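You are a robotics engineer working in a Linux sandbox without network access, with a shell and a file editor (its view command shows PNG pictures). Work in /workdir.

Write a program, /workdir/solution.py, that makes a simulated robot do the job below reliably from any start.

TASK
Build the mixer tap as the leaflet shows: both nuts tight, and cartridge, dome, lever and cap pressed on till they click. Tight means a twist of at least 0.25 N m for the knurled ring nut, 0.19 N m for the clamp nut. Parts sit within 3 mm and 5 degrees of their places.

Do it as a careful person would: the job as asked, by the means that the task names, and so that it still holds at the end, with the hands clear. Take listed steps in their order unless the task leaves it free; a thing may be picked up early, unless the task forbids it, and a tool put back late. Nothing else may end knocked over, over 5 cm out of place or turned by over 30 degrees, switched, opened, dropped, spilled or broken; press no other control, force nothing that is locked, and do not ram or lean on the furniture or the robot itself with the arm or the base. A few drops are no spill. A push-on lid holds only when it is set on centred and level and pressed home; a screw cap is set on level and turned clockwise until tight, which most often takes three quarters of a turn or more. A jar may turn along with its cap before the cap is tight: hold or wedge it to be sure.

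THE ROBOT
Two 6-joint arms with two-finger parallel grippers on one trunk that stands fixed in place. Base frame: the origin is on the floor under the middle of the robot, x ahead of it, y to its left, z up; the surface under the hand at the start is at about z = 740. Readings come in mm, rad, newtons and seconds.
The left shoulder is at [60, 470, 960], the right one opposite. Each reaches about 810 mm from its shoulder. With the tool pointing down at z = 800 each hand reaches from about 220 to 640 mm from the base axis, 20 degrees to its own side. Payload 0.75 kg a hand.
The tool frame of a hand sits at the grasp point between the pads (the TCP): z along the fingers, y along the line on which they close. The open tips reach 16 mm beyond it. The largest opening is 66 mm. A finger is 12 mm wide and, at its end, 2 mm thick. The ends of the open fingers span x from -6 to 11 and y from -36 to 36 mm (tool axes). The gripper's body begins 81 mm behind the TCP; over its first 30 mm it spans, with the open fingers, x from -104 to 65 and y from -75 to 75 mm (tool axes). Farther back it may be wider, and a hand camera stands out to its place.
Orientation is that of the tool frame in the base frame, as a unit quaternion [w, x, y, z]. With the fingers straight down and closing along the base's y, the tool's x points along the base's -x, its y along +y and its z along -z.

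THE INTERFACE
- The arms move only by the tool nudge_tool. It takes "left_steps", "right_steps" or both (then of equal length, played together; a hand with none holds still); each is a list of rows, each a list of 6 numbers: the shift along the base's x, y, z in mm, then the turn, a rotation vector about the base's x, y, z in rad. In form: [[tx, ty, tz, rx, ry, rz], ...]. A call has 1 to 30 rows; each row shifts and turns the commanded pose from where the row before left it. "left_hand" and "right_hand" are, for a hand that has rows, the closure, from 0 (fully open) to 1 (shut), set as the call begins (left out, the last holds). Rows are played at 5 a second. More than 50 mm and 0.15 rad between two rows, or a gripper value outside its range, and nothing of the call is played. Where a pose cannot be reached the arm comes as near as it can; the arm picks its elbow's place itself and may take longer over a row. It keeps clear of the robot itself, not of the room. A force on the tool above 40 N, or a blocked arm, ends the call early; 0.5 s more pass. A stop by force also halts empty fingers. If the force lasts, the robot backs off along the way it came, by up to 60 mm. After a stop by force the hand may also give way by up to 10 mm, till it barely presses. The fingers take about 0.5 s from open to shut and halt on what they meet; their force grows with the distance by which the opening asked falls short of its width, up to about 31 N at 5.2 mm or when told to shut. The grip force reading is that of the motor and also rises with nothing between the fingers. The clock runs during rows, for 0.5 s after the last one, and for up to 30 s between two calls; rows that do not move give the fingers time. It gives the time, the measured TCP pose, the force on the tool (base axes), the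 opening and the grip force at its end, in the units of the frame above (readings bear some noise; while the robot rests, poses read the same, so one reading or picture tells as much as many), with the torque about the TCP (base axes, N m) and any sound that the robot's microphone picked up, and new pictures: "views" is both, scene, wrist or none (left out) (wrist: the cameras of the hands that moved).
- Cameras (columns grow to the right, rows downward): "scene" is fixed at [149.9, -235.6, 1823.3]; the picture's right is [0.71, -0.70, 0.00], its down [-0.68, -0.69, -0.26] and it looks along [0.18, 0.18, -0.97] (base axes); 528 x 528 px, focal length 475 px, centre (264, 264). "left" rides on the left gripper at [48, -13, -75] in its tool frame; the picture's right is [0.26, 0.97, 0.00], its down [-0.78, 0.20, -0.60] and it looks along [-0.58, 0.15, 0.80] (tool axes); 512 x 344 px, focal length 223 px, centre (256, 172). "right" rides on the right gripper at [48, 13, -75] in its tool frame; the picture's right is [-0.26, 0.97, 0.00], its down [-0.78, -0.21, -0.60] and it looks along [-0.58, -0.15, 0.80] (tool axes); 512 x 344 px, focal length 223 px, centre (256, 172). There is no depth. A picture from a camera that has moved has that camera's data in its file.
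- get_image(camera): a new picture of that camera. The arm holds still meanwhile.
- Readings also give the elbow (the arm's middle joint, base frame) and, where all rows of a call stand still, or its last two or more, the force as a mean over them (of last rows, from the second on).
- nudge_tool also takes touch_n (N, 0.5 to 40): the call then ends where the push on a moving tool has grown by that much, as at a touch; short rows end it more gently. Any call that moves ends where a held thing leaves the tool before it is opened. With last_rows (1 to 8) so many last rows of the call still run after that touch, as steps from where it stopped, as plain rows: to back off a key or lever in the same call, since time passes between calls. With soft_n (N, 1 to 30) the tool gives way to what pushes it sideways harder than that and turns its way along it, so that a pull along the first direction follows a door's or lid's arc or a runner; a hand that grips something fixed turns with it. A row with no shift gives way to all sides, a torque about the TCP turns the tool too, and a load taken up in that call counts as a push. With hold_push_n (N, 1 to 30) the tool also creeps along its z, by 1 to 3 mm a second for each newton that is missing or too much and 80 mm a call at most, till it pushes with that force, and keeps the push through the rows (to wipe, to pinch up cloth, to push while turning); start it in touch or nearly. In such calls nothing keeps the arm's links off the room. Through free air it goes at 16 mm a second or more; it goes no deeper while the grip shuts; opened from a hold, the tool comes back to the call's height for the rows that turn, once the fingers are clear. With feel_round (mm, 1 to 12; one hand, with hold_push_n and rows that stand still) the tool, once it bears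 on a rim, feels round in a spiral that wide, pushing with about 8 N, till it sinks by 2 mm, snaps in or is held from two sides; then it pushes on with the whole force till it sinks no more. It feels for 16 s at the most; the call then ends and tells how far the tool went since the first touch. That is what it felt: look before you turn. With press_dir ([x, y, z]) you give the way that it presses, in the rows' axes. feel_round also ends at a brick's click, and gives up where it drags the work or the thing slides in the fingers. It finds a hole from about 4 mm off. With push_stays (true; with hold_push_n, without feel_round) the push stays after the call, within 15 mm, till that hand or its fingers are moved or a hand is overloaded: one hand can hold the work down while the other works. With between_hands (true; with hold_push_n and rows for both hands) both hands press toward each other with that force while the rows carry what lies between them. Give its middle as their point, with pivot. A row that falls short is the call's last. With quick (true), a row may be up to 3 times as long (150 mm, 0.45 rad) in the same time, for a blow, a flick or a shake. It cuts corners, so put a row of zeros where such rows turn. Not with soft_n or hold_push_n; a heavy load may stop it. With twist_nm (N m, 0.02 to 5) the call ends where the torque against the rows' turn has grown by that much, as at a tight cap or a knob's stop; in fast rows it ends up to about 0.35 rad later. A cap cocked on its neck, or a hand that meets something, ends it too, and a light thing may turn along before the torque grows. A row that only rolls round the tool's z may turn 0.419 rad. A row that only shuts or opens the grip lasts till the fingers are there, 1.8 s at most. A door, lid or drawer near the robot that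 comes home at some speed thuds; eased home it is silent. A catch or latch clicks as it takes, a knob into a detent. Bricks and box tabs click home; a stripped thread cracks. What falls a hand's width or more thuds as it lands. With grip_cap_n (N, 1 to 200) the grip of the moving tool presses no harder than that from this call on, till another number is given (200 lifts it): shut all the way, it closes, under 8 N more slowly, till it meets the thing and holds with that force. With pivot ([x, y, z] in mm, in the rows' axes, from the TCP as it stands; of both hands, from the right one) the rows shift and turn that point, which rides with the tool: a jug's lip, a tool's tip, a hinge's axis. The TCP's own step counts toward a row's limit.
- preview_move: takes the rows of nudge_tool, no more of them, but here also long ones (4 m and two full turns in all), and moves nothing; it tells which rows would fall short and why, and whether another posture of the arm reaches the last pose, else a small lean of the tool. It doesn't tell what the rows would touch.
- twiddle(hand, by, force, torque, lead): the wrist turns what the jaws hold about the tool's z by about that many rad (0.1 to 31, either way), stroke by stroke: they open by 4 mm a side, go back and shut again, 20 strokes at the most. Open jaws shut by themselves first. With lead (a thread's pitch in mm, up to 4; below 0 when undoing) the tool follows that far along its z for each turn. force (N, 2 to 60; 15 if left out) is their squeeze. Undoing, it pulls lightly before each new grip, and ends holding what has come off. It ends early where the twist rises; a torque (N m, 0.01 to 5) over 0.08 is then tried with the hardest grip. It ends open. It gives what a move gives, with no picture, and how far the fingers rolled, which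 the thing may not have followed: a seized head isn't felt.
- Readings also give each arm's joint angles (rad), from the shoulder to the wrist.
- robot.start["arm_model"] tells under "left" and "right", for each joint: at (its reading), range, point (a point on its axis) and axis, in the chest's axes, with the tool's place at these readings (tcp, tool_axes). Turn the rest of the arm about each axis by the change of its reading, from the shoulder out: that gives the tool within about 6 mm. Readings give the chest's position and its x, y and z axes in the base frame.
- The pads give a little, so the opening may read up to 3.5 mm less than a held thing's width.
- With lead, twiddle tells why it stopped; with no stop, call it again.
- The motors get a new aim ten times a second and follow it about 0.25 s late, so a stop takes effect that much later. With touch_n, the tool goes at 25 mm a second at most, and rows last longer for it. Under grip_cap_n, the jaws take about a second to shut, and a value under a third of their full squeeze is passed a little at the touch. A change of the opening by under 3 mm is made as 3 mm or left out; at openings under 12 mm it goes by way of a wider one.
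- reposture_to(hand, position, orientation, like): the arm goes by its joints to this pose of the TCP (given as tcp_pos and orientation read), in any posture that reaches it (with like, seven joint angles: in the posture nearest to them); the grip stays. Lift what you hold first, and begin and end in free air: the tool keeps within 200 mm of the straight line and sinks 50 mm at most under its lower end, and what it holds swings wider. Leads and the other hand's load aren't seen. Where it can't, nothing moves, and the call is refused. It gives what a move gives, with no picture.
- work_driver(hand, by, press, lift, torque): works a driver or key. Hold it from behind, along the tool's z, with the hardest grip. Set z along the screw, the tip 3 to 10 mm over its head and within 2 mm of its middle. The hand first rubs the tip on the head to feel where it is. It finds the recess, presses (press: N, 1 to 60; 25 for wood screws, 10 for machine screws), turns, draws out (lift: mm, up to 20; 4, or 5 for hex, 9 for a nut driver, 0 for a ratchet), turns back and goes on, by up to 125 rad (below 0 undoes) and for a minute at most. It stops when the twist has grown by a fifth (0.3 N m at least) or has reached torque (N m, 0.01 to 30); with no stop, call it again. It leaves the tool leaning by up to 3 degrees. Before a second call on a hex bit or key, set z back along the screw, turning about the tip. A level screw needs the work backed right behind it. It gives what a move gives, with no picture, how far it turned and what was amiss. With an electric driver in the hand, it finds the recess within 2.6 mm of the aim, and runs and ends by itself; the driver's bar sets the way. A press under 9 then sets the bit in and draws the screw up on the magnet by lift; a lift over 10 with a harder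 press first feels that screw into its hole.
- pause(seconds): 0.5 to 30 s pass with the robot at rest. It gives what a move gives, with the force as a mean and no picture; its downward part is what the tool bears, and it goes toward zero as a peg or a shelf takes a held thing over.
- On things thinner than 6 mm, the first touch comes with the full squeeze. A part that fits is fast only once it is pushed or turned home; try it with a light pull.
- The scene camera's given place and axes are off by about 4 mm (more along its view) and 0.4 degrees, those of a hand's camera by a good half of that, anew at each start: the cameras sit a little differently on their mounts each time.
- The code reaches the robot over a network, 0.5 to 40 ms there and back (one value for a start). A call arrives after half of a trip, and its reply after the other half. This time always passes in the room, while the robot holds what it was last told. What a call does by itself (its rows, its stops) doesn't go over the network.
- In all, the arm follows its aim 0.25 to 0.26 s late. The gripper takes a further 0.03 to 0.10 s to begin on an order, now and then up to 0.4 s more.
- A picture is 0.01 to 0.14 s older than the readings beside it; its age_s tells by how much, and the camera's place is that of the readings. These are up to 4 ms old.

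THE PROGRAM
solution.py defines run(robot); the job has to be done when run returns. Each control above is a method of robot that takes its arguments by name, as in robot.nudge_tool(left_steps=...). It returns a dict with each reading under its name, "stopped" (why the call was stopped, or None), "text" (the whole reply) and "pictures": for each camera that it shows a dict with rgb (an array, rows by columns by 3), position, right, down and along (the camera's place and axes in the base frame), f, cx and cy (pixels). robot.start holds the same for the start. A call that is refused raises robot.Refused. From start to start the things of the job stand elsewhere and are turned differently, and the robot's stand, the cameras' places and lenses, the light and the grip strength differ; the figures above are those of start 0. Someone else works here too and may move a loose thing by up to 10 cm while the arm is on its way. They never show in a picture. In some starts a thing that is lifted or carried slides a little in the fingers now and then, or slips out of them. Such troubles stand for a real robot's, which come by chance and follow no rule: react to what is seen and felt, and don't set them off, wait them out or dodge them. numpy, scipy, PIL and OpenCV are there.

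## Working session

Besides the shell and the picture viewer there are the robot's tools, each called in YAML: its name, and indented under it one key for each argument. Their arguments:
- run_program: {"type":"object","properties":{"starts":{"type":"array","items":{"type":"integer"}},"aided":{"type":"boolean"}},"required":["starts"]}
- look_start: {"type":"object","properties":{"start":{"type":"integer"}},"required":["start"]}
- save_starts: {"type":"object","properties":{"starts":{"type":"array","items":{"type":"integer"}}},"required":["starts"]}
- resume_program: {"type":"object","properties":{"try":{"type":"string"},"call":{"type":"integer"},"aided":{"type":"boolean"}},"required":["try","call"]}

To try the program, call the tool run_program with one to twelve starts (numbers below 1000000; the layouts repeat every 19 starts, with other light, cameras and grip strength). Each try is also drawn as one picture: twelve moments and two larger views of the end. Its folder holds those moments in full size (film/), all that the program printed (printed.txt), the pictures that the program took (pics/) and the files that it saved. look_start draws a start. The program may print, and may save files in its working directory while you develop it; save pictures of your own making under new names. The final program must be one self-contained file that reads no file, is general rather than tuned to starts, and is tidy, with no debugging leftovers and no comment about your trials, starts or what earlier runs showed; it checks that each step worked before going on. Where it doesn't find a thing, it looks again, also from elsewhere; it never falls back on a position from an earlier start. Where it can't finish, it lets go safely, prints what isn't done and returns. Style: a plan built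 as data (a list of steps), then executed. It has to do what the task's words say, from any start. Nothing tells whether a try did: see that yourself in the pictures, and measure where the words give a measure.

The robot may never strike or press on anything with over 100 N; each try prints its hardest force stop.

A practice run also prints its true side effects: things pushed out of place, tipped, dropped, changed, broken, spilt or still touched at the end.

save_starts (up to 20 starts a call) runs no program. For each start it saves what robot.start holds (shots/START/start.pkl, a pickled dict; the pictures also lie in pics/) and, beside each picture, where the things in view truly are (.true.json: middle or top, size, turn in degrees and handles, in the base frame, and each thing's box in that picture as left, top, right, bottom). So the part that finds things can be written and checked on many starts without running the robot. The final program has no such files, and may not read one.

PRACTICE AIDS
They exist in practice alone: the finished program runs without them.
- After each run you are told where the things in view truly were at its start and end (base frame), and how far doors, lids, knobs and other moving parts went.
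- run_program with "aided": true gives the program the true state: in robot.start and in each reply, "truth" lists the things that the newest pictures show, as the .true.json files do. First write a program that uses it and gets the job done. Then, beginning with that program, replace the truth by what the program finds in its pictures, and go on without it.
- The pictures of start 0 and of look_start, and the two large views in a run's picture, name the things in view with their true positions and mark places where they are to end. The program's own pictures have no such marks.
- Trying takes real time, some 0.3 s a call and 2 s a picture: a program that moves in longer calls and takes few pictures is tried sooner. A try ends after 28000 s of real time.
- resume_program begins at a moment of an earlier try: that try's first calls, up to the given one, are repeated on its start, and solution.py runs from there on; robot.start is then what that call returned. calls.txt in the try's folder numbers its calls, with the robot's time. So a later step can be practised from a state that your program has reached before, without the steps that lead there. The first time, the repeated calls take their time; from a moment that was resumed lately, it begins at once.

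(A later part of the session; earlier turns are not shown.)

```bash
cd /workdir; ls; ls src dev; wc -l src/*.py
```

```text
dev
final.py
pics
runs
shots
solution.py
src
start0
tr.py
dev:
__pycache__
all.sh
b0.py
ba.py
br.py
br2.py
build.py
cal0.py
cal1.py
cal2.py
callno.py
ed.py
g0.py
geo0.py
h.py
ih.py
k0.py
k1.py
k10.py
k11.py
k12.py
k13.py
k14.py
k2.py
k3.py
k4.py
k5.py
k6.py
k7.py
k8.py
k9.py
lg.py
lib0.py
mont.py
n.py
p.py
plot.py
rf.py
s0.py
s1.py
s2.py
s3.py
s4.py
s5.py
s6.py
src.py
st.py
stub.py
sv.py
tr.py
v0.py
x.py

src:
a_base.py
b_shapes.py
c_models.py
d_vision.py
e_kin.py
f_fit.py
g_arm.py
h_space.py
i_find.py
j_grasp.py
k_bench.py
l_build.py
    98 src/a_base.py
   191 src/b_shapes.py
    67 src/c_models.py
   117 src/d_vision.py
    91 src/e_kin.py
    95 src/f_fit.py
   254 src/g_arm.py
    88 src/h_space.py
   290 src/i_find.py
   129 src/j_grasp.py
   350 src/k_bench.py
   582 src/l_build.py
  2352 total
```

```bash
cd /workdir; python3 dev/build.py /workdir/solution.py; wc -l solution.py; cat src/h_space.py
```

```text
/workdir/solution.py 2325 lines; longest 140
2325 solution.py


# ---------------------------------------------------------------- the workplace as a map of heights

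LOW, HIGH = np.array([-296.0, -480.0]), np.array([260.0, 480.0])    # the mapped area, in the board's frame
TRUNK_X, TRUNK_Z = 197.0, 850.0     # the hands keep this far in front of the robot's own stand, or over it


class Relief:
    """The height of what stands at each place on and around the board."""

    CELL = 2.0
    SIZE = ((HIGH - LOW) / CELL).astype(int)

    def __init__(self, board, heights=None):
        self.board, self.scale = board, np.float32(np.c_[board.R.T[:2, :2], board.inv.p[:2] - LOW] / self.CELL)
        self.heights = np.full(self.SIZE, TABLE_Z, np.float32) if heights is None else heights

    def cells(self, points):
        """The numbers of the cells under points."""
        rows, columns = (np.clip(points[..., 0] * a + points[..., 1] * b + c, 0, size - 1).astype(np.int32)
                         for (a, b, c), size in zip(self.scale, self.SIZE))
        return rows * np.int32(self.SIZE[1]) + columns

    def places(self):
        """The middle of each cell, at its height."""
        local = LOW + (grid(*map(np.arange, self.SIZE)) + 0.5) * self.CELL
        return np.c_[self.board(np.c_[local, 0 * local[:, 0]])[:, :2], self.heights.ravel()].reshape(*self.SIZE, 3)

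    def at(self, points):
        return self.heights.take(self.cells(points))

    def plus(self, things, margin=0):
        """This relief with things added, each made wider by the margin."""
        tops = np.zeros_like(self.heights)
        for thing in things:
            points = thing.pose(thing.shape.surface(1.5))
            np.maximum.at(tops.reshape(-1), self.cells(points), np.float32(points[:, 2]))
        return Relief(self.board, np.maximum(self.heights, widened(tops, margin)))

    def widened(self, margin):
        return Relief(self.board, widened(self.heights, margin))

    def lift(self, points):
        """By how much a body's points would have to rise to be clear of it."""
        return (self.at(points) - points[..., 2]).max(-1)


def widened(image, margin):
    """An image's high values spread by a margin (mm), or its low ones if that is negative."""
    size = 2 * round(abs(margin) / Relief.CELL) + 1
    disc = cv2.getStructuringElement(cv2.MORPH_ELLIPSE, (size, size))
    return (cv2.dilate if margin > 0 else cv2.erode)(image, disc, borderValue=0)


def bare_ground(board):
    ground = Relief(board)
    local = board.inv(Relief(board).places)[..., :2]
    for block in BOARD.solids:
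        ground.heights[np.all((local > block.low[:2]) & (local < block.high[:2]), -1)] = BOARD_Z + block.high[2]
    return ground


def come_to_rest(shape, centres, axes, ground, strides=(14, 14, 14, 14, 7, 7, 3.5, 2, 1)):
    """Tips a shape, from each of the axes, till its centre of mass lies lowest at each of the places. Returns poses."""
    points = (shape.surface(min(shape.radius / 6, 10)) - shape.centre).astype(np.float32)
    centres, axes = np.float32(np.multiply(centres, [1, 1, 0])), np.array(axes, np.float32)
    ways = [ground.board.R @ about(Z, yaw) @ X for yaw in range(0, 360, 45)]
    heights = ground.lift(points @ axes.swapaxes(1, 2) + centres[:, None])
    busy = np.arange(len(axes))
    for k, stride in enumerate(strides):
        tried = np.array([about(way, stride) for way in ways], np.float32)[:, None] @ axes[busy]
        lifts = np.array([ground.lift(points @ each.swapaxes(1, 2) + centres[busy, None]) for each in tried])
        best, each = lifts.argmin(0), np.arange(len(busy))
        lower = lifts[best, each] < heights[busy] - 0.02
        axes[busy[lower]], heights[busy[lower]] = tried[best, each][lower], lifts[best, each][lower]
        busy = busy[lower] if strides[k + 1:k + 2] == (stride,) else np.arange(len(axes))
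    return [Pose(centre + Z * height - R @ shape.centre, R) for centre, height, R in zip(centres, heights, axes)]


@functools.cache
def stances(name):
    """The ways in which a part can lie on a flat top (z = 0), as poses with its centre of mass over the origin."""
    shape, flat = SHAPES[name], Relief(Pose(), np.zeros(Relief.SIZE, np.float32))
    axes = [np.eye(3), about(X, 90), about(X, -90), about(X, 180)]
    poses = come_to_rest(shape, np.zeros((4, 3)), axes, flat, (4, 4, 4, 4, 2, 2, 1, 1, 0.5, 0.5) * (name in POINTED))
    return dict(zip(("upright", "on its side", "on its other side", "upside down"), poses))
```

```bash
cd /workdir; cat src/k_bench.py
```

```text
# ---------------------------------------------------------------- the bench: what is where, and moving over it

# Views of the whole workplace by the left arm (the right arm's are mirrored): aim on the board, bearing, lean.
SURVEY = ((0, 170, 0, -10), (130, 190, 35, 0), (0, 320, 40, -10), (-30, 290, 90, -10), (120, 250, -10, 0), (-130, 290, 0, -25),
          (0, 200, -90, -10), (-120, 90, -60, -20), (-170, 0, -85, -10), (25, 0, -45, 0), (-60, -100, -70, 10))


@dataclass(eq=False)
class Load:
    thing: Thing
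    grasp: Grasp
    pose: Pose      # of the part, in the tool frame


class Bench:
    def __init__(self, robot):
        self.robot = robot
        self.arms = [Arm(robot, hand) for hand in HANDS]
        self.arms[0].fellow, self.arms[1].fellow = self.arms[::-1]
        self.board = self.body = None       # the body's shape grows with each part that is fitted
        self.loose, self.last_seen = [], {}

    @property
    def known(self):
        return [self.board, self.body] + self.loose

    @property
    def ground(self):
        return self.bare.plus([Thing("body", SHAPES["body"], self.body.pose)])

    def relief(self, without=None, margin=4):
        return self.fixed.plus([thing for thing in self.known[1:] if thing is not without], margin)

    # ---- moving

    def park(self, arm):
        rest = Pose([250, math.copysign(450, arm.linkage.shoulder[1]), 1050], DOWN)
        if arm.pose.gap(rest)[0] > 40:
            if self.board is None:
                arm.go(arm.sweep(rest))
            else:
                self.travel(arm, rest, park=False)

    @staticmethod
    def bulk(arm):
        """Points on the gripper and on what it holds, in the tool frame."""
        points = gripper(round(arm.opening))[0][::2]
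        return np.r_[points, arm.load.pose(arm.load.thing.shape.surface(8))] if arm.load else points

    def way(self, arm, goal):
        """The angles along a way to a pose in the open that stays as low as what is under it allows."""
        points, relief = self.bulk(arm), self.relief(arm.load and arm.load.thing, 14)
        direct = arm.sweep(goal, 0.5)
        lifts, count = np.zeros(len(direct)), np.arange(len(direct))
        falls = 11 * np.maximum(0, abs(count - count[:, None]) - 1)
        for _ in range(8):
            path = [arm.raised(q, lift) for q, lift in zip(direct, lifts)]
            lack = np.array([relief.lift(arm.pose_at(q)(points)) + 14 for q in path])
            if lack.max() <= 0:
                break
            lifts = np.maximum(lifts, (np.where(lack > 0, lifts + lack + 3, 0) - falls).max(1))
        up, down = ([arm.raised(direct[end], lift) for lift in np.arange(lifts[end], 0, -11)] for end in (0, -1))
        return up[::-1], path[1:], down[1:] + direct[-1:]

    def travel(self, arm, goal, park=True):
        """Takes the tool to a pose in the open; at half the pace if it holds something."""
        if park:
            self.park(arm.fellow)
        legs = [leg[::-1][::1 if arm.load else 2][::-1] for leg in self.way(arm, goal)]
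        arm.go([q for leg in legs for q in leg + leg[-1:]])
        arm.check_place(arm.pose_at(legs[-1][-1]), 30)

    # ---- looking

    def view(self, arm, aim, yaw, lean=-10, height=260):
        """A picture of a place, from above. Returns none if the arm cannot get there."""
        relief = self.relief(arm.load and arm.load.thing, 20)
        for lean, lift in itertools.product(range(lean, 45, 5), (0, 40, 80)):
            R = facing(yaw, lean)
            ray = R @ about(Y, -20) @ Z
            tool = Pose(aim + ray * (height + lift) / ray[2] - R @ [48, 0, -75], R)
            if arm.reaches(tool, 15) and relief.lift(tool(self.bulk(arm))) < -22:
                self.travel(arm, tool)
                return [arm.look()]
        return []

    def look_over(self, arm):
        side = np.sign(arm.linkage.shoulder[1])
        return sum((self.view(arm, self.board.pose([x, y * side, 0]), yaw * side, lean) for x, y, yaw, lean in SURVEY), [])

    def nearest(self, place):
        """The arm that is busy with a part, or else the one that is nearer to a place."""
        return min(self.arms, key=lambda arm: (arm.load is None, norm(place - arm.linkage.shoulder)))

    def look_round(self, place, views=((-50, -10), (0, 5), (50, -10), (0, -20))):
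        arm, aim = self.nearest(place), np.r_[place[:2], BOARD_Z]
        return sum((self.view(arm, aim, arm.azimuth(aim) + turn_by, lean) for turn_by, lean in views), [])

    def find_board(self):
        """Finds the board from the scene camera. Till more is known, keeps well clear of all on it and behind it."""
        for arm in self.arms:
            self.park(arm)
        board = Thing("board", BOARD, Pose([430, 0, BOARD_Z]))
        scene = Picture(self.robot.get_image(camera="scene")["pictures"]["scene"])
        if seek(board, [scene], grid(steps(-200, 200, 8), steps(-280, 280, 10), [0]), range(-30, 31, 3), 2.0) < 0.3:
            raise Trouble("the board is not in sight")
        self.board, self.body = board, Thing("body", SHAPES["body"], board.pose @ Pose([25, 0, 0]))
        self.bare = bare_ground(board.pose)
        behind = board.pose.inv(self.bare.places)[..., 0] - 135
        self.fixed = Relief(board.pose, np.float32(np.clip(TABLE_Z + behind * LEAFLET_SLOPE, 885, 1020)))

    def survey(self, names):
        """Looks over everything with both hands' cameras, calibrates the arms on the board, and finds the parts."""
        pictures = []
        for arm in self.arms:
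            views, things = self.look_over(arm), [self.board, self.body]
            rough_calibration(arm.calibration, views, things)
            calibrate(arm.calibration, views, things, [], (16, 12, 8, 6))
            share = calibrate(arm.calibration, views, things[:1], things[1:], (4, 3, 2, 2))
            NOTE("calibrated", arm.hand, len(views), share, np.degrees(arm.calibration.values[:6]), arm.calibration.values[6:9], self.body.pose.p)
            if share < 0.45:
                arm.calibration.values[:] = 0
                raise Trouble(f"the {arm.hand} camera's pictures do not fit the board")
            arm.gains = white_balance(views, self.board)
            for picture in views:
                picture.balance(arm.gains)
                picture.mask_fingers(picture.tool, arm.opening)
            pictures += views
        haze = Haze(pictures, self.ground)
        leaflet, table = find_leaflet(haze), find_table(haze)
        aside = abs(self.board.pose.inv(self.bare.places)[..., 1])
        self.table = table * (widened(leaflet, 3) < TABLE_Z + 1) * (aside < 430)
        self.loose = find_parts(names, pictures, haze, self.table * (haze.ground.heights < 800), self.known[:2])
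        parts = Relief(self.board.pose).plus(self.loose, 14).heights > TABLE_Z
        clutter = (haze.shares[BARE, :6].max(0) < 0.3) & ~parts & (widened(self.bare.heights, 8) < BOARD_Z)
        clutter = widened(widened(clutter * np.uint8(table | (aside > 380)), -4), 8) * 21 + (1 - table) * 2 + 60 * (aside > HIGH[1] - 4)
        trunk = TRUNK_Z * (self.bare.places[..., 0] < TRUNK_X + max(arm.calibration.values[6] for arm in self.arms))
        self.fixed = Relief(self.board.pose, np.float32(np.max([self.bare.heights, widened(leaflet, 6), TABLE_Z + clutter, trunk], axis=0)))
        NOTE("found", survey=(self, pictures, haze))

    def lose(self, thing, place):
        self.loose.remove(thing)
        self.last_seen[thing.name] = place

    def search(self, name):
        """Looks for a part again: about the place where it was, then everywhere. Returns it in a list, or none."""
        near = self.last_seen.pop(name, None)
        for everywhere in (False, True)[near is None:]:
            pictures = sum((self.look_over(arm) for arm in self.arms), []) if everywhere else self.look_round(near)
            if pictures:
                haze = Haze(pictures, self.ground)
                free = self.table * (haze.ground.heights < 800)
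                if not everywhere:
                    free = free * (norm((self.bare.places - near)[..., :2]) < 190)
                found = find_parts([name], pictures, haze, free, self.known)
                self.loose += found
                NOTE("searched", name, everywhere, [(t.centre, angle(t.pose.z, Z)) for t in found], survey=(self, pictures, haze))
                if found:
                    return found
        return []

    def see_again(self, thing, picture):
        """Corrects a loose part's pose from a close picture. Returns whether it is still about there."""
        seen = Thing(thing.name, thing.shape, thing.pose)
        spread = (3, 3, 0.1, 0.05, 0.05, 3) if lies_flat(thing) else (2, 2, 1, 1.5, 1.5, 2)
        share = fit(seen, [picture], spread, (9, 6, 4, 3, 2), [other for other in self.known if other is not thing])
        NOTE("see", thing.name, share, seen.pose.p - thing.pose.p, np.degrees(turn_of(seen.pose.R @ thing.pose.R.T)), pic=(picture, [seen]))
        if share > 0.27:
            thing.pose = right_way_up(seen, picture)
        else:
            self.lose(thing, thing.centre)
        return share > 0.27

    def see_body(self, pictures):
        """Corrects the tap's pose; its yaw only if the plate shows. Returns whether it is still about there."""
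        seen, loads = Thing("body", self.body.shape, self.body.pose), [arm.load.thing for arm in self.arms if arm.load]
        outlines = [picture.expect(seen, loads) for picture in pictures]
        plate = sum(weights[norm((points - seen.pose.p)[:, :2]) > 50].sum() for points, *_, weights, _ in outlines)
        share = fit(seen, pictures, (4, 4, 0.01, 0.001, 0.001, 3 if plate > 30 else 0.01), (7, 4, 3, 2), loads)
        NOTE("body", share, "plate", plate, seen.pose.p - self.body.pose.p, bearing(seen.pose.R[:, 0]), pic=(pictures[0], [seen]))
        if share > 0.3:
            self.body.pose = seen.pose
        return share > 0.3

    def find_body(self):
        """Takes a good look at the tap, and seeks it round about if it has moved. Returns the pictures."""
        pictures = []
        for views in (((-40, -10), (40, -10)), ((0, -20), (-80, -10), (80, -10))):
            pictures += self.look_round(self.body.pose([-30, 0, 0]), views)
            if pictures and self.see_body(pictures):
                return pictures
            seen = Thing("body", self.body.shape, self.body.pose)
            if pictures and seek(seen, pictures, grid(steps(-110, 110, 5), steps(-110, 110, 5), [0]), range(-44, 45, 4), 3.0) > 0.38:
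                NOTE("sought body", seen.pose.p - self.body.pose.p, bearing(seen.pose.R[:, 0]), pic=(pictures[0], [seen]))
                self.body.pose = seen.pose
                return pictures
        raise Trouble("the tap is not in sight")

    @staticmethod
    def holds(arm):
        width = arm.load.grasp.pinch.width
        return abs(arm.opening - width) < min(3.5, width * 0.6)

    def see_load(self, arm, picture):
        """Checks that the part is still in the hand, and sees how it sits there."""
        load = arm.load
        if not self.holds(arm):
            raise Trouble(f"the {load.thing.name} has slipped out of the {arm.hand} hand")
        load.thing.pose = picture.tool @ load.pose
        seen = Thing(load.thing.name, load.thing.shape, load.thing.pose)
        share = fit_in_hand(seen, picture, load.grasp.pinch.aside > 0, [self.body])
        NOTE("load", seen.name, arm.opening, share, (picture.tool.inv @ seen.pose).p - load.pose.p, np.degrees(turn_of(seen.pose.R @ load.thing.pose.R.T)) @ picture.tool.R, pic=(picture, [seen]))
        if share > 0.35:
            load.thing.pose, load.pose = seen.pose, picture.tool.inv @ seen.pose

    # ---- picking up and setting down

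    @staticmethod
    def picks(arm, thing, relief, kinds, spare=8):
        """The grasps of these kinds with which an arm can take a part where it lies, each with its cost."""
        if norm(thing.centre - arm.linkage.shoulder) > 830:
            return
        for grasp in (grasp for kind in kinds for grasp in grasps(thing.name)[kind]):
            if thing.pose.R[2] @ grasp.tool.z > -0.55:
                continue
            tool, opening = thing.pose @ grasp.tool, grasp.pinch.opening
            if (arm.spare(tool) > spare and all(clears(relief, backed(tool, back), opening) for back in (0, 20, 42))
                    and clears(relief, backed(tool, 42), 66) and arm.reaches(tool, spare) and arm.reaches(backed(tool, 42), 0)):
                cramped = sum(not clears(relief, tool.shifted(5 * way), opening) for way in (X, -X, Y, -Y))
                roll, stretched = abs(math.degrees(arm.angles(tool)[5])), max(0, 18 - arm.spare(tool)) * 0.8
                awkward = 0.5 * slant(tool) + 40 * abs(tool.R[2, 1]) + max(0, roll - 60) / 15
                yield grasp.pinch.toll + awkward + 3 * cramped + stretched, arm, grasp

    def pick(self, arm, thing, grasp):
        """Takes a part up. Returns False, with the hand empty, if it no longer lies where it did."""
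        before, opening = thing.pose, grasp.pinch.opening
        NOTE("pick", arm.hand, thing.name, grasp.kind, thing.centre, "tilt", angle(thing.pose.z, Z), "slant", slant(thing.pose @ grasp.tool))
        arm.open(66)
        self.travel(arm, backed(thing.pose @ grasp.tool, 42))
        if not self.see_again(thing, arm.look()):
            return False
        tool = thing.pose @ grasp.tool
        if thing.pose.gap(before)[0] > 7 or not arm.reaches(tool, -1):
            return False
        arm.open(opening)
        self.approach(arm, tool)
        held, touch = arm.pose.inv @ thing.pose, grasp.tool(Z * TIP)
        NOTE("at", arm.pose.p - tool.p, arm.force)
        arm.shut()
        if thing.name not in POINTED:
            held = held.turned(swing(held.R @ grasp.tool.R[:, 1], Y), held(touch))
        arm.load = Load(thing, grasp, held.shifted(-Y * held(touch)[1]))
        if not self.holds(arm):
            raise Trouble(f"the fingers closed to {arm.opening:.0f} mm on the {thing.name}")
        twin = TWINS.get(thing.name)
        if twin and abs(arm.opening - PINCHES[twin][0].width) < abs(arm.opening - grasp.pinch.width) - 0.6:
            self.let_go(arm)
            for other in self.loose:
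                other.name = TWINS.get(other.name, other.name)
                other.shape = SHAPES[other.name]
            return False
        arm.move(arm.drawn_in(arm.pose.shifted(Z * 24), min(10, arm.spare(tool))), 6)
        return True

    @staticmethod
    def approach(arm, tool):
        tip = Z * TIP
        arm.go(arm.line(backed(tool, 22), 8) + arm.line(backed(tool, 12), 5, backed(tool, 22)))
        arm.settle(backed(tool, 12), 1.0, tip, height=0.15 + slant(tool) / 60)
        arm.move(tool, 4)
        arm.settle(tool, 1.1, tip, 4, height=0.8)
        arm.check_place(tool, 5)

    def set_down(self, arm, planned, rest):
        """Puts the part in the hand down, with the tool about in its planned pose, so that it comes to lie in the pose `rest`."""
        load = arm.load
        thing, release = load.thing, planned @ load.grasp.tool.inv
        NOTE("set down", thing.name, rest.p, "tilt", angle(rest.z, Z), "slant", slant(planned))
        self.travel(arm, arm.drawn_in(planned.shifted(Z * 22)))
        self.see_load(arm, arm.look())
        tool = release @ load.pose.inv
        if not (arm.reaches(tool, 3) and clears(self.relief(thing), tool.shifted(Z * 3), load.grasp.pinch.opening)):
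            tool = planned.shifted(Z * self.ground.lift((planned @ load.pose)(thing.shape.surface(4))))
        arm.move(tool.shifted(Z * 7), 5)
        arm.settle(tool.shifted(Z * 7), 1.5, load.pose.p, 3)
        arm.follow(arm.line(tool.shifted(-Z), 2.5), free=False)
        NOTE("down", (arm.pose @ load.pose).p - release.p, arm.force)
        arm.check_place(tool, 18)
        self.let_go(arm)
        thing.pose = rest.shifted((thing.centre - release(thing.shape.centre)) * [1, 1, 0])
        self.see_again(thing, arm.look())

    @staticmethod
    def let_go(arm, clear=None):
        """Opens the fingers without a push on the part, and draws them back, or to the pose `clear`."""
        load, arm.load = arm.load, None
        arm.relax()
        load.thing.pose = arm.pose @ load.pose
        arm.open(load.grasp.pinch.opening)
        goal = clear or arm.drawn_in(backed(arm.pose, 42))
        if arm.follow(arm.line(goal, 8)):
            arm.move(goal, 8)
        arm.open(66)

    def rests(self, name, stance, relief, room):
        """The poses in which a part could be set down with room around it."""
        rest, level = stances(name)[stance], np.maximum(widened(relief.heights, room), widened(self.bare.heights, 6))
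        level[(level > widened(self.bare.heights, -6)) | (level > BOARD_Z)] = np.nan
        places = self.bare.places[::6, ::6][np.isfinite(level[::6, ::6])]
        for yaw in range(0, 360, 360 if stance == "upright" and name not in POINTED else 15):
            turned = Pose(R=self.board.pose.R @ about(Z, yaw)) @ rest
            under = level.take(relief.cells(turned(SHAPES[name].surface(12)) + places[:, None]))
            for place in places[np.all(under == places[:, 2:], axis=1)]:
                yield turned.shifted(place)

    def ways_down(self, thing, picks, stance, relief, good, rooms=(14, 4, 0), most=2000):
        """Ways to set a part down in a stance, at a place that is `good`, after one of the picks: arm, grasp, tool, pose.

        They come cheapest first, one for each arm and kind of grasp. Of the places with room, `most` are tried.
        """
        best = {(arm, grasp.kind): (cost, grasp) for cost, arm, grasp in sorted(picks, key=lambda pick: -pick[0])}
        inside = cv2.distanceTransform(np.uint8(self.table), cv2.DIST_L2, 3) * Relief.CELL
        verdict = functools.cache(lambda rest: good(Thing(thing.name, thing.shape, rest)))
        for room in rooms:
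            ways = [(arm, variant, *best[arm, variant.kind]) for arm in self.arms for variant in set_down_grasps(thing.name, stance)
                    if (arm, variant.kind) in best]
            rests = list(self.rests(thing.name, stance, relief, room)) if ways else []
            if not rests:
                continue
            rests = [rests[k] for k in np.random.default_rng(0).permutation(len(rests))[:most]]
            origins, axes = np.array([rest.p for rest in rests]), np.array([rest.R for rest in rests])
            centres = origins + axes @ thing.shape.centre
            toll = norm(centres - thing.centre) / 60 + np.interp(inside.take(relief.cells(centres)), (0, 55, 110), (18, 4, 0))
            toll += 9 * ((norm(centres - thing.centre) < 10) & (axes[:, :, 2] @ thing.pose.z > 0.99))
            costs = np.empty((len(ways), len(rests)), np.float32)
            for row, (arm, variant, cost, _) in zip(costs, ways):
                reach = norm(origins + axes @ backed(variant.tool, arm.linkage.hand).p - arm.linkage.shoulder)
                roll = (axes @ variant.tool.R[:, 0] * unit(origins - arm.linkage.shoulder)).sum(1)
                row[:] = (cost + toll + 0.3 * slant(rests[0] @ variant.tool) + 2 * roll
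                          + np.where((reach < arm.linkage.upper + arm.linkage.fore - 20) & (reach > 220), 0, np.inf))
            for index in np.argsort(costs, None)[:min(np.isfinite(costs).sum(), 200000)].tolist():
                (arm, variant, _, grasp), rest = ways[index // len(rests)], rests[index % len(rests)]
                if (arm, grasp.kind) in best and verdict(rest):
                    tool = rest @ variant.tool
                    if all(clears(relief, pose, opening) and arm.reaches(pose)
                           for pose, opening in ((tool, min(66, grasp.pinch.opening + 6)), (backed(tool, 42), 66))):
                        del best[arm, grasp.kind]
                        yield arm, grasp, tool, rest
```

```bash
cd /workdir; sed -n 1,300p src/l_build.py
```

```text
# ---------------------------------------------------------------- building the tap

@dataclass(eq=False)
class Step:
    """One step of the plan. Heights are those of the part's foot over the body's foot (mm)."""
    title: str
    action: object
    part: str = None
    entry: float = 0    # where it first meets the tap
    catch: float = 0    # how far it goes without force
    seat: float = 0     # where it belongs
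    yaw: float = 0      # how far to the left of the front it is to point (degrees)
    aside: float = 0    # how far beside the tap it is looked at in the hand, if it would not show against it
    remedy: tuple = ()  # the steps to take if it fails, before it is tried again


def assembled(fittings):
    return functools.reduce(lambda tap, step: joined(tap, step.part, step.seat), fittings, SHAPES["body"])


class Fitter(Bench):
    PITCH = 1.5                 # of both nuts' threads (mm)
    ENOUGH, TIGHT = 0.3, 0.45   # the least twist that a nut must be felt to take, and the twist aimed at (N m)
    HOVER = 18                  # how far over the tap a part is brought
    # How choosy to be about a pick, from most to least: slack in its cost, margin to other things, reach to spare.
    DEMANDS = ((11, 4, 8), (50, 4, 8), (50, 1, 1))

    def __init__(self, robot, plan):
        super().__init__(robot)
        self.fittings, self.fitted = [step for step in plan if step.entry], []
        self.finished = assembled(self.fittings)
        self.turned, self.drag, self.leeway = 0, 0.2, 2.0

    def seat(self, height):
        return self.body.pose @ Pose(Z * height)

    def fitting(self, name):
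        return next(step for step in self.fittings if step.part == name)

    def attach(self, step, thing):
        self.loose.remove(thing)
        self.fittings.remove(step)
        self.fitted.append(step)
        self.body.shape = assembled(self.fitted)

    # ---- getting a part to where it can be taken to the tap

    def look_at_all(self, _):
        self.find_board()
        self.survey([step.part for step in self.fittings])

    def mounts(self, step):
        """For each arm and kind of grasp that suits for putting a part on the tap: the cost, and the best grasp of that kind."""
        options = {}
        for arm, (kind, variants) in itertools.product(self.arms, grasps(step.part).items()):
            for grasp in variants if kind[0] == 0 and abs(kind[1]) <= 35 else ():
                high, low = (self.seat(height) @ grasp.tool for height in (step.entry + self.HOVER, max(step.catch, 50)))
                poses = [high, low] + [self.hooked(high)] * (step.action is Fitter.drop_on)
                if arm.spare(high) > 12 and all(map(arm.reaches, poses)) and clears(self.fixed, low, 66):
                    droop = abs(grasp.tool.R[1, 1]) * abs(SHAPES[step.part].centre[0]) / 3
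                    poor_view = max(0, grasp.lean) / 2 + 10 * max(0, -grasp.tool.R[0, 0]) * (step.part == "lever")
                    cost = abs(grasp.lean) + abs(math.degrees(arm.angles(high)[5])) / 30 + droop + poor_view
                    if cost < options.get((arm, kind), [np.inf])[0]:
                        options[arm, kind] = cost, grasp
        if not options:
            raise Trouble("the tap is out of reach")
        return options

    def ready(self, thing, relief, mounts, spare):
        """The picks, with their whole cost, by which a part can go straight from where it stands onto the tap."""
        if angle(thing.pose.z, Z) < 3 or angle(thing.pose.z, Z) < 15 and lies_flat(thing):
            for (arm, kind), (extra, _) in mounts.items():
                for cost, _, grasp in self.picks(arm, thing, relief, [kind], spare):
                    yield cost + extra, arm, grasp

    def later(self, thing, margin):
        """The relief around a part as it will be when the tap is complete."""
        return self.relief(thing, margin).plus([Thing("tap", self.finished, self.body.pose)], margin)

    def shifts(self, thing, stances_, relief, good, margin, spare):
        """Ways to set a part down in one of the stances, at a place that is `good`: part, arm, grasp, tool, pose."""
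        picks = [pick for arm in self.arms for pick in self.picks(arm, thing, self.relief(thing, margin), grasps(thing.name), spare)]
        return ((thing, *way) for stance in stances_ for way in self.ways_down(thing, picks, stance, relief, good))

    def first_shifts(self, thing, relief, good):
        """Ways to begin a series of shifts that brings a part to a `good` place, those of the shortest series first."""
        every = [(0, arm, variants[0]) for arm in self.arms for variants in grasps(thing.name).values()]
        tilt, stances_ = angle(thing.pose.z, Z), ["upright"]
        for _ in range(3):
            useful = {(arm, grasp.kind) for stance in stances_
                      for arm, grasp, *_ in self.ways_down(thing, every, stance, relief, good, rooms=[2], most=250)}
            stances_ = list(stances(thing.name))[:1 if tilt < 15 else 4 if tilt > 120 else 2 + (thing.name in POINTED)]
            stances_ = [stance for stance in stances_ if thing.name not in RINGS or "on its" not in stance]     # a ring would roll

            def good(there, useful=useful):
                return any(any(self.picks(arm, there, relief, [kind], 18)) for arm, kind in useful)

            for _, margin, spare in self.DEMANDS[1:]:
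                yield from self.shifts(thing, stances_, relief, good, margin, spare)

    def moves(self, step, things, around):
        """What could be done next for a step, best first: part, arm, grasp and, unless it is ready, how to set it down."""
        options = self.mounts(step)
        least = max(17, min(cost for cost, _ in options.values()))
        for caution in (5, 0):
            reliefs = {thing: around(thing, 7 - caution).widened(caution) for thing in things}
            for slack, margin, spare in self.DEMANDS:
                mounts = {key: option for key, option in options.items() if option[0] < least + slack}
                picks = [(*pick, thing) for thing in things for pick in self.ready(thing, around(thing, margin), mounts, spare)]
                yield from ((thing, arm, grasp) for _, arm, grasp, thing in sorted(picks, key=lambda pick: pick[0]))
                aims = {thing: lambda there, relief=relief: any(self.ready(there, relief, mounts, 18)) for thing, relief in reliefs.items()}
                for thing in things:
                    yield from self.shifts(thing, ["upright"], reliefs[thing], aims[thing], margin, spare)
            for thing in things:
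                yield from self.first_shifts(thing, reliefs[thing], aims[thing])

    def prepare(self, step, around):
        """Shifts a part till it is ready to be fitted, given the relief `around` it. Returns the pick: arm, part, grasp."""
        for _ in range(8):
            things = [thing for thing in self.loose if thing.name == step.part] or self.search(step.part)
            if not things:
                raise Trouble(f"the {step.part} is not in sight")
            if not (move := next(self.moves(step, things, around), None)):
                self.lose(things[0], things[0].centre)
                raise Trouble(f"there is no way to take hold of the {step.part}")
            thing, arm, grasp, *way_down = move
            if not way_down:
                return arm, thing, grasp
            if self.pick(arm, thing, grasp):
                self.set_down(arm, *way_down)
        raise Trouble(f"the {step.part} could not be set ready")

    def stand_up(self, step):
        if any(thing.name == step.part and angle(thing.pose.z, Z) > 10 for thing in self.loose):
            self.prepare(self.fitting(step.part), self.later)

    def make_room(self, step):
        """Moves the parts that the spout would put out of reach."""
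        way = Relief(self.board.pose).plus([Thing(step.part, SHAPES[step.part], self.seat(0))], 75)
        for thing in list(self.loose):
            if thing.name != step.part and way.at(thing.centre) > TABLE_Z:
                self.prepare(self.fitting(thing.name), self.later)

    # ---- looking at what is on the tap

    def find_on_tap(self, step, pictures, least):
        """Seeks a part anywhere along the tap, level or askew. Returns its pose in the body's frame, or None."""
        shape, options = SHAPES[step.part], []
        tap = Thing("body", assembled(other for other in self.fitted if other.part != step.part), self.body.pose)
        if step.part in POINTED:
            turns = [about(Z, yaw) for yaw in sorted(np.arange(-180, 180, 2.5), key=abs)]
        else:
            turns = [np.eye(3)] + [about(about(Z, yaw) @ X, tilt) for yaw in range(0, 360, 30) for tilt in (14, 28)]
        heights = np.arange(step.seat, max(step.entry + 9, step.seat + 1), 2.5)
        poses = [self.seat(height) @ Pose(R[:, 2] * [7, 7, 0], R) for height in heights for R in turns]
        for k in [0, *np.argsort(-sharpness(shape, poses, pictures, 2.0))[:5]]:
            thing, level = Thing(step.part, shape, poses[k]), not k or step.part in POINTED
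            share = fit(thing, pictures, (1, 1, 1, 1, 1, 5) if level else (2, 2, 2, 4, 4, 4), (5, 4, 3, 2), [tap])
            options.append((share + 0.08 * (not k), thing))
        share, thing = max(options, key=lambda option: option[0])
        NOTE("on tap?", step.part, share, self.body.pose.inv(thing.pose.p), angle(thing.pose.z, Z), bearing((self.body.pose.inv @ thing.pose).R[:, 0]), pic=(pictures[0], [thing, tap]))
        return self.body.pose.inv @ thing.pose if share > least else None

    def fell_on(self, step):
        """Whether a part that left the fingers over the tap has slid to its place. If it hangs higher, it counts as loose."""
        place = self.last_seen.get(step.part)
        if place is None or norm((place - self.body.pose.p)[:2]) > 60:
            return False
        least = 0.5 if step.part in COLOURS else 0.4 if step.part in POINTED else 0.25
        if least < 0.3 and self.search(step.part):      # a chrome ring hardly shows on the tap: first rule out the bench
            return False
        pose = self.find_on_tap(step, self.find_body(), least)
        if pose is None:
            return False
        self.last_seen.pop(step.part, None)
        self.loose.append(Thing(step.part, SHAPES[step.part], self.body.pose @ pose))
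        if step.action is not Fitter.drop_on and (pose.p[2] > step.catch + 3.5 or angle(pose.z, Z) > 8):
            return False
        self.attach(step, self.loose[-1])
        return True

    # ---- putting a part on

    def bring(self, step):
        """Fetches a part and holds it over the tap. Returns the arm, and the tool's pose for each height of the part."""
        for _ in range(4):
            arm, thing, grasp = self.prepare(step, self.relief)
            if self.pick(arm, thing, grasp):
                break
        else:
            raise Trouble(f"the {step.part} could not be picked up")
        load = arm.load
        spin = self.mounts(step)[arm, grasp.kind][1].tool @ grasp.tool.inv

        def at(height):
            return self.seat(height) @ spin @ load.pose.inv

        aside = Y * math.copysign(step.aside, arm.linkage.shoulder[1])
        for again in (False, True):
            self.travel(arm, arm.drawn_in(at(step.entry + self.HOVER).shifted(aside), 3))
            picture = arm.look()
            self.see_load(arm, picture)
            if self.see_body([picture]) or again:
                break
            self.find_body()
        if not arm.reaches(at(step.entry + 7), 1):
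            raise Trouble(f"the {step.part} sits askew in the fingers")
        arm.move(at(step.entry + 7), 5)
        arm.settle(at(step.entry + 7), 0.7, load.pose.p, height=0.25)
        NOTE("over", arm.hand, grasp.kind, slant(arm.pose), where(self, arm))
        return arm, at

    def height(self, arm):
        """Of the foot of the part in the hand."""
        if not self.holds(arm):
            raise Trouble(f"the {arm.load.thing.name} has slipped out of the {arm.hand} hand")
        return self.body.pose.inv(arm.pose(arm.load.pose.p))[2]

    @staticmethod
    def bear_down(arm, goal, force, tip):
        command = arm.bearing_on(goal, -Z * force, tip)
        arm.send(list(np.linspace(arm.command, command, 4)[1:]) + [command] * 2)

    def lead_down(self, arm, at, goal):
        """Lowers the part in the hand onto the tap; where it catches, bears on it and feels round. Returns the height reached."""
        tip = arm.load.pose.p
        while self.height(arm) > goal + 2.5 and not self.clicked:
            before = self.height(arm)
            arm.follow(arm.line(at(max(goal - 2, before - 11)), 3), free=False)
            NOTE("lower", where(self, arm), arm.force)
            if before - 4 > self.height(arm) > max(goal + 2.5, before - 6.5) and not self.clicked:
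                arm.wiggle(1, 2.5, tip)     # a ring that hangs on one side must come free before it tips in the fingers
                NOTE("early wiggle", where(self, arm), arm.force)
            for force, first, last in ((9, 1, 3), (12, 2, 4), (15, 3, 6), (20, 1, 4)):
                if self.height(arm) < max(goal + 2.5, before - 4) or self.clicked:
                    break
                self.bear_down(arm, at(self.height(arm)), force, tip)
                if self.height(arm) > max(goal + 2.5, before - 4) and not self.clicked:
                    arm.wiggle(first, last, tip)
                NOTE("wiggle", force, where(self, arm), arm.force)
            if self.height(arm) > max(goal + 2.5, before - 4):
                break
        return self.height(arm)

    def leave_on(self, arm, step):
        """Lets go of a part on the tap and lifts the hand clear of it."""
        thing, rise = arm.load.thing, step.entry + self.HOVER - self.height(arm)
        self.let_go(arm, arm.drawn_in(arm.pose.shifted(Z * rise), 3))
        return thing

    def outward(self, tool):
        """The way from the tap's axis to a tool that holds a ring by its wall."""
        return tool.R[:, 1] * np.sign((tool.p - self.body.pose.p) @ tool.R[:, 1])

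    def hooked(self, tool, tip=10):
        """That tool, tipped so that the ring's far side hangs low."""
        return tool.turned(about(np.cross(self.outward(tool), Z), tip), tool(Z * TIP)).shifted(self.outward(tool) * 1.2)

    def drop_on(self, step):
        """The soft seal is held by its wall, hooked over the tube and let fall; the next ring takes it along if it hangs."""
        arm, at = self.bring(step)
        thing, aside = arm.load.thing, self.outward(at(0)) * 3
        tip = next((tip for tip in range(10, 0, -2) if arm.reaches(self.hooked(at(step.entry + 13), tip), 4)), 0)
        high, low = (self.hooked(at(height), tip) for height in (step.entry + 13, step.catch))
        arm.move(high, 4)
        arm.settle(high, 0.7, arm.load.pose.p, height=0.25)
        arm.follow(arm.line(low, 2.5), free=False)
        NOTE("hooked", where(self, arm), arm.force)
        arm.load = None
        self.lose(thing, self.body.pose.p)
        arm.follow(arm.line(low.shifted(aside), 2), free=False, closure=1 - 11 / 66)
        arm.send([arm.command] * 2)
        arm.follow(arm.line(high.shifted(aside + Z * 5), 5))
        arm.open(66)
        if not self.fell_on(step):
            raise Trouble("the seal has fallen off the tap")

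    def slip_on(self, step):
        """Leads a part down as far as the hand can follow, and lets it slide the rest."""
        arm, at = self.bring(step)
        relief = self.fixed.plus([self.body])
        goal = next((height for height in np.arange(step.catch, step.entry + 9)
                     if clears(relief, at(height).shifted(Z * 1.5), arm.load.grasp.pinch.opening)), None)
        if goal is None:
            raise Trouble(f"the {step.part} sits askew in the fingers")
        if self.lead_down(arm, at, goal) > goal + 3:
            raise Trouble(f"the {step.part} does not go on")
        self.attach(step, self.leave_on(arm, step))

    def heading(self, step):
        """How far to the left of the front the spout or the lever points."""
        pictures = self.find_body()
        pose = (self.find_on_tap(step, pictures, 0.38)
                or self.find_on_tap(step, pictures + self.look_round(self.body.pose([-90, 0, 0])), 0.3))
        if pose is None:
            raise Trouble(f"the {step.part} is not seen on the tap")
        return bearing(pose.R[:, 0])
```

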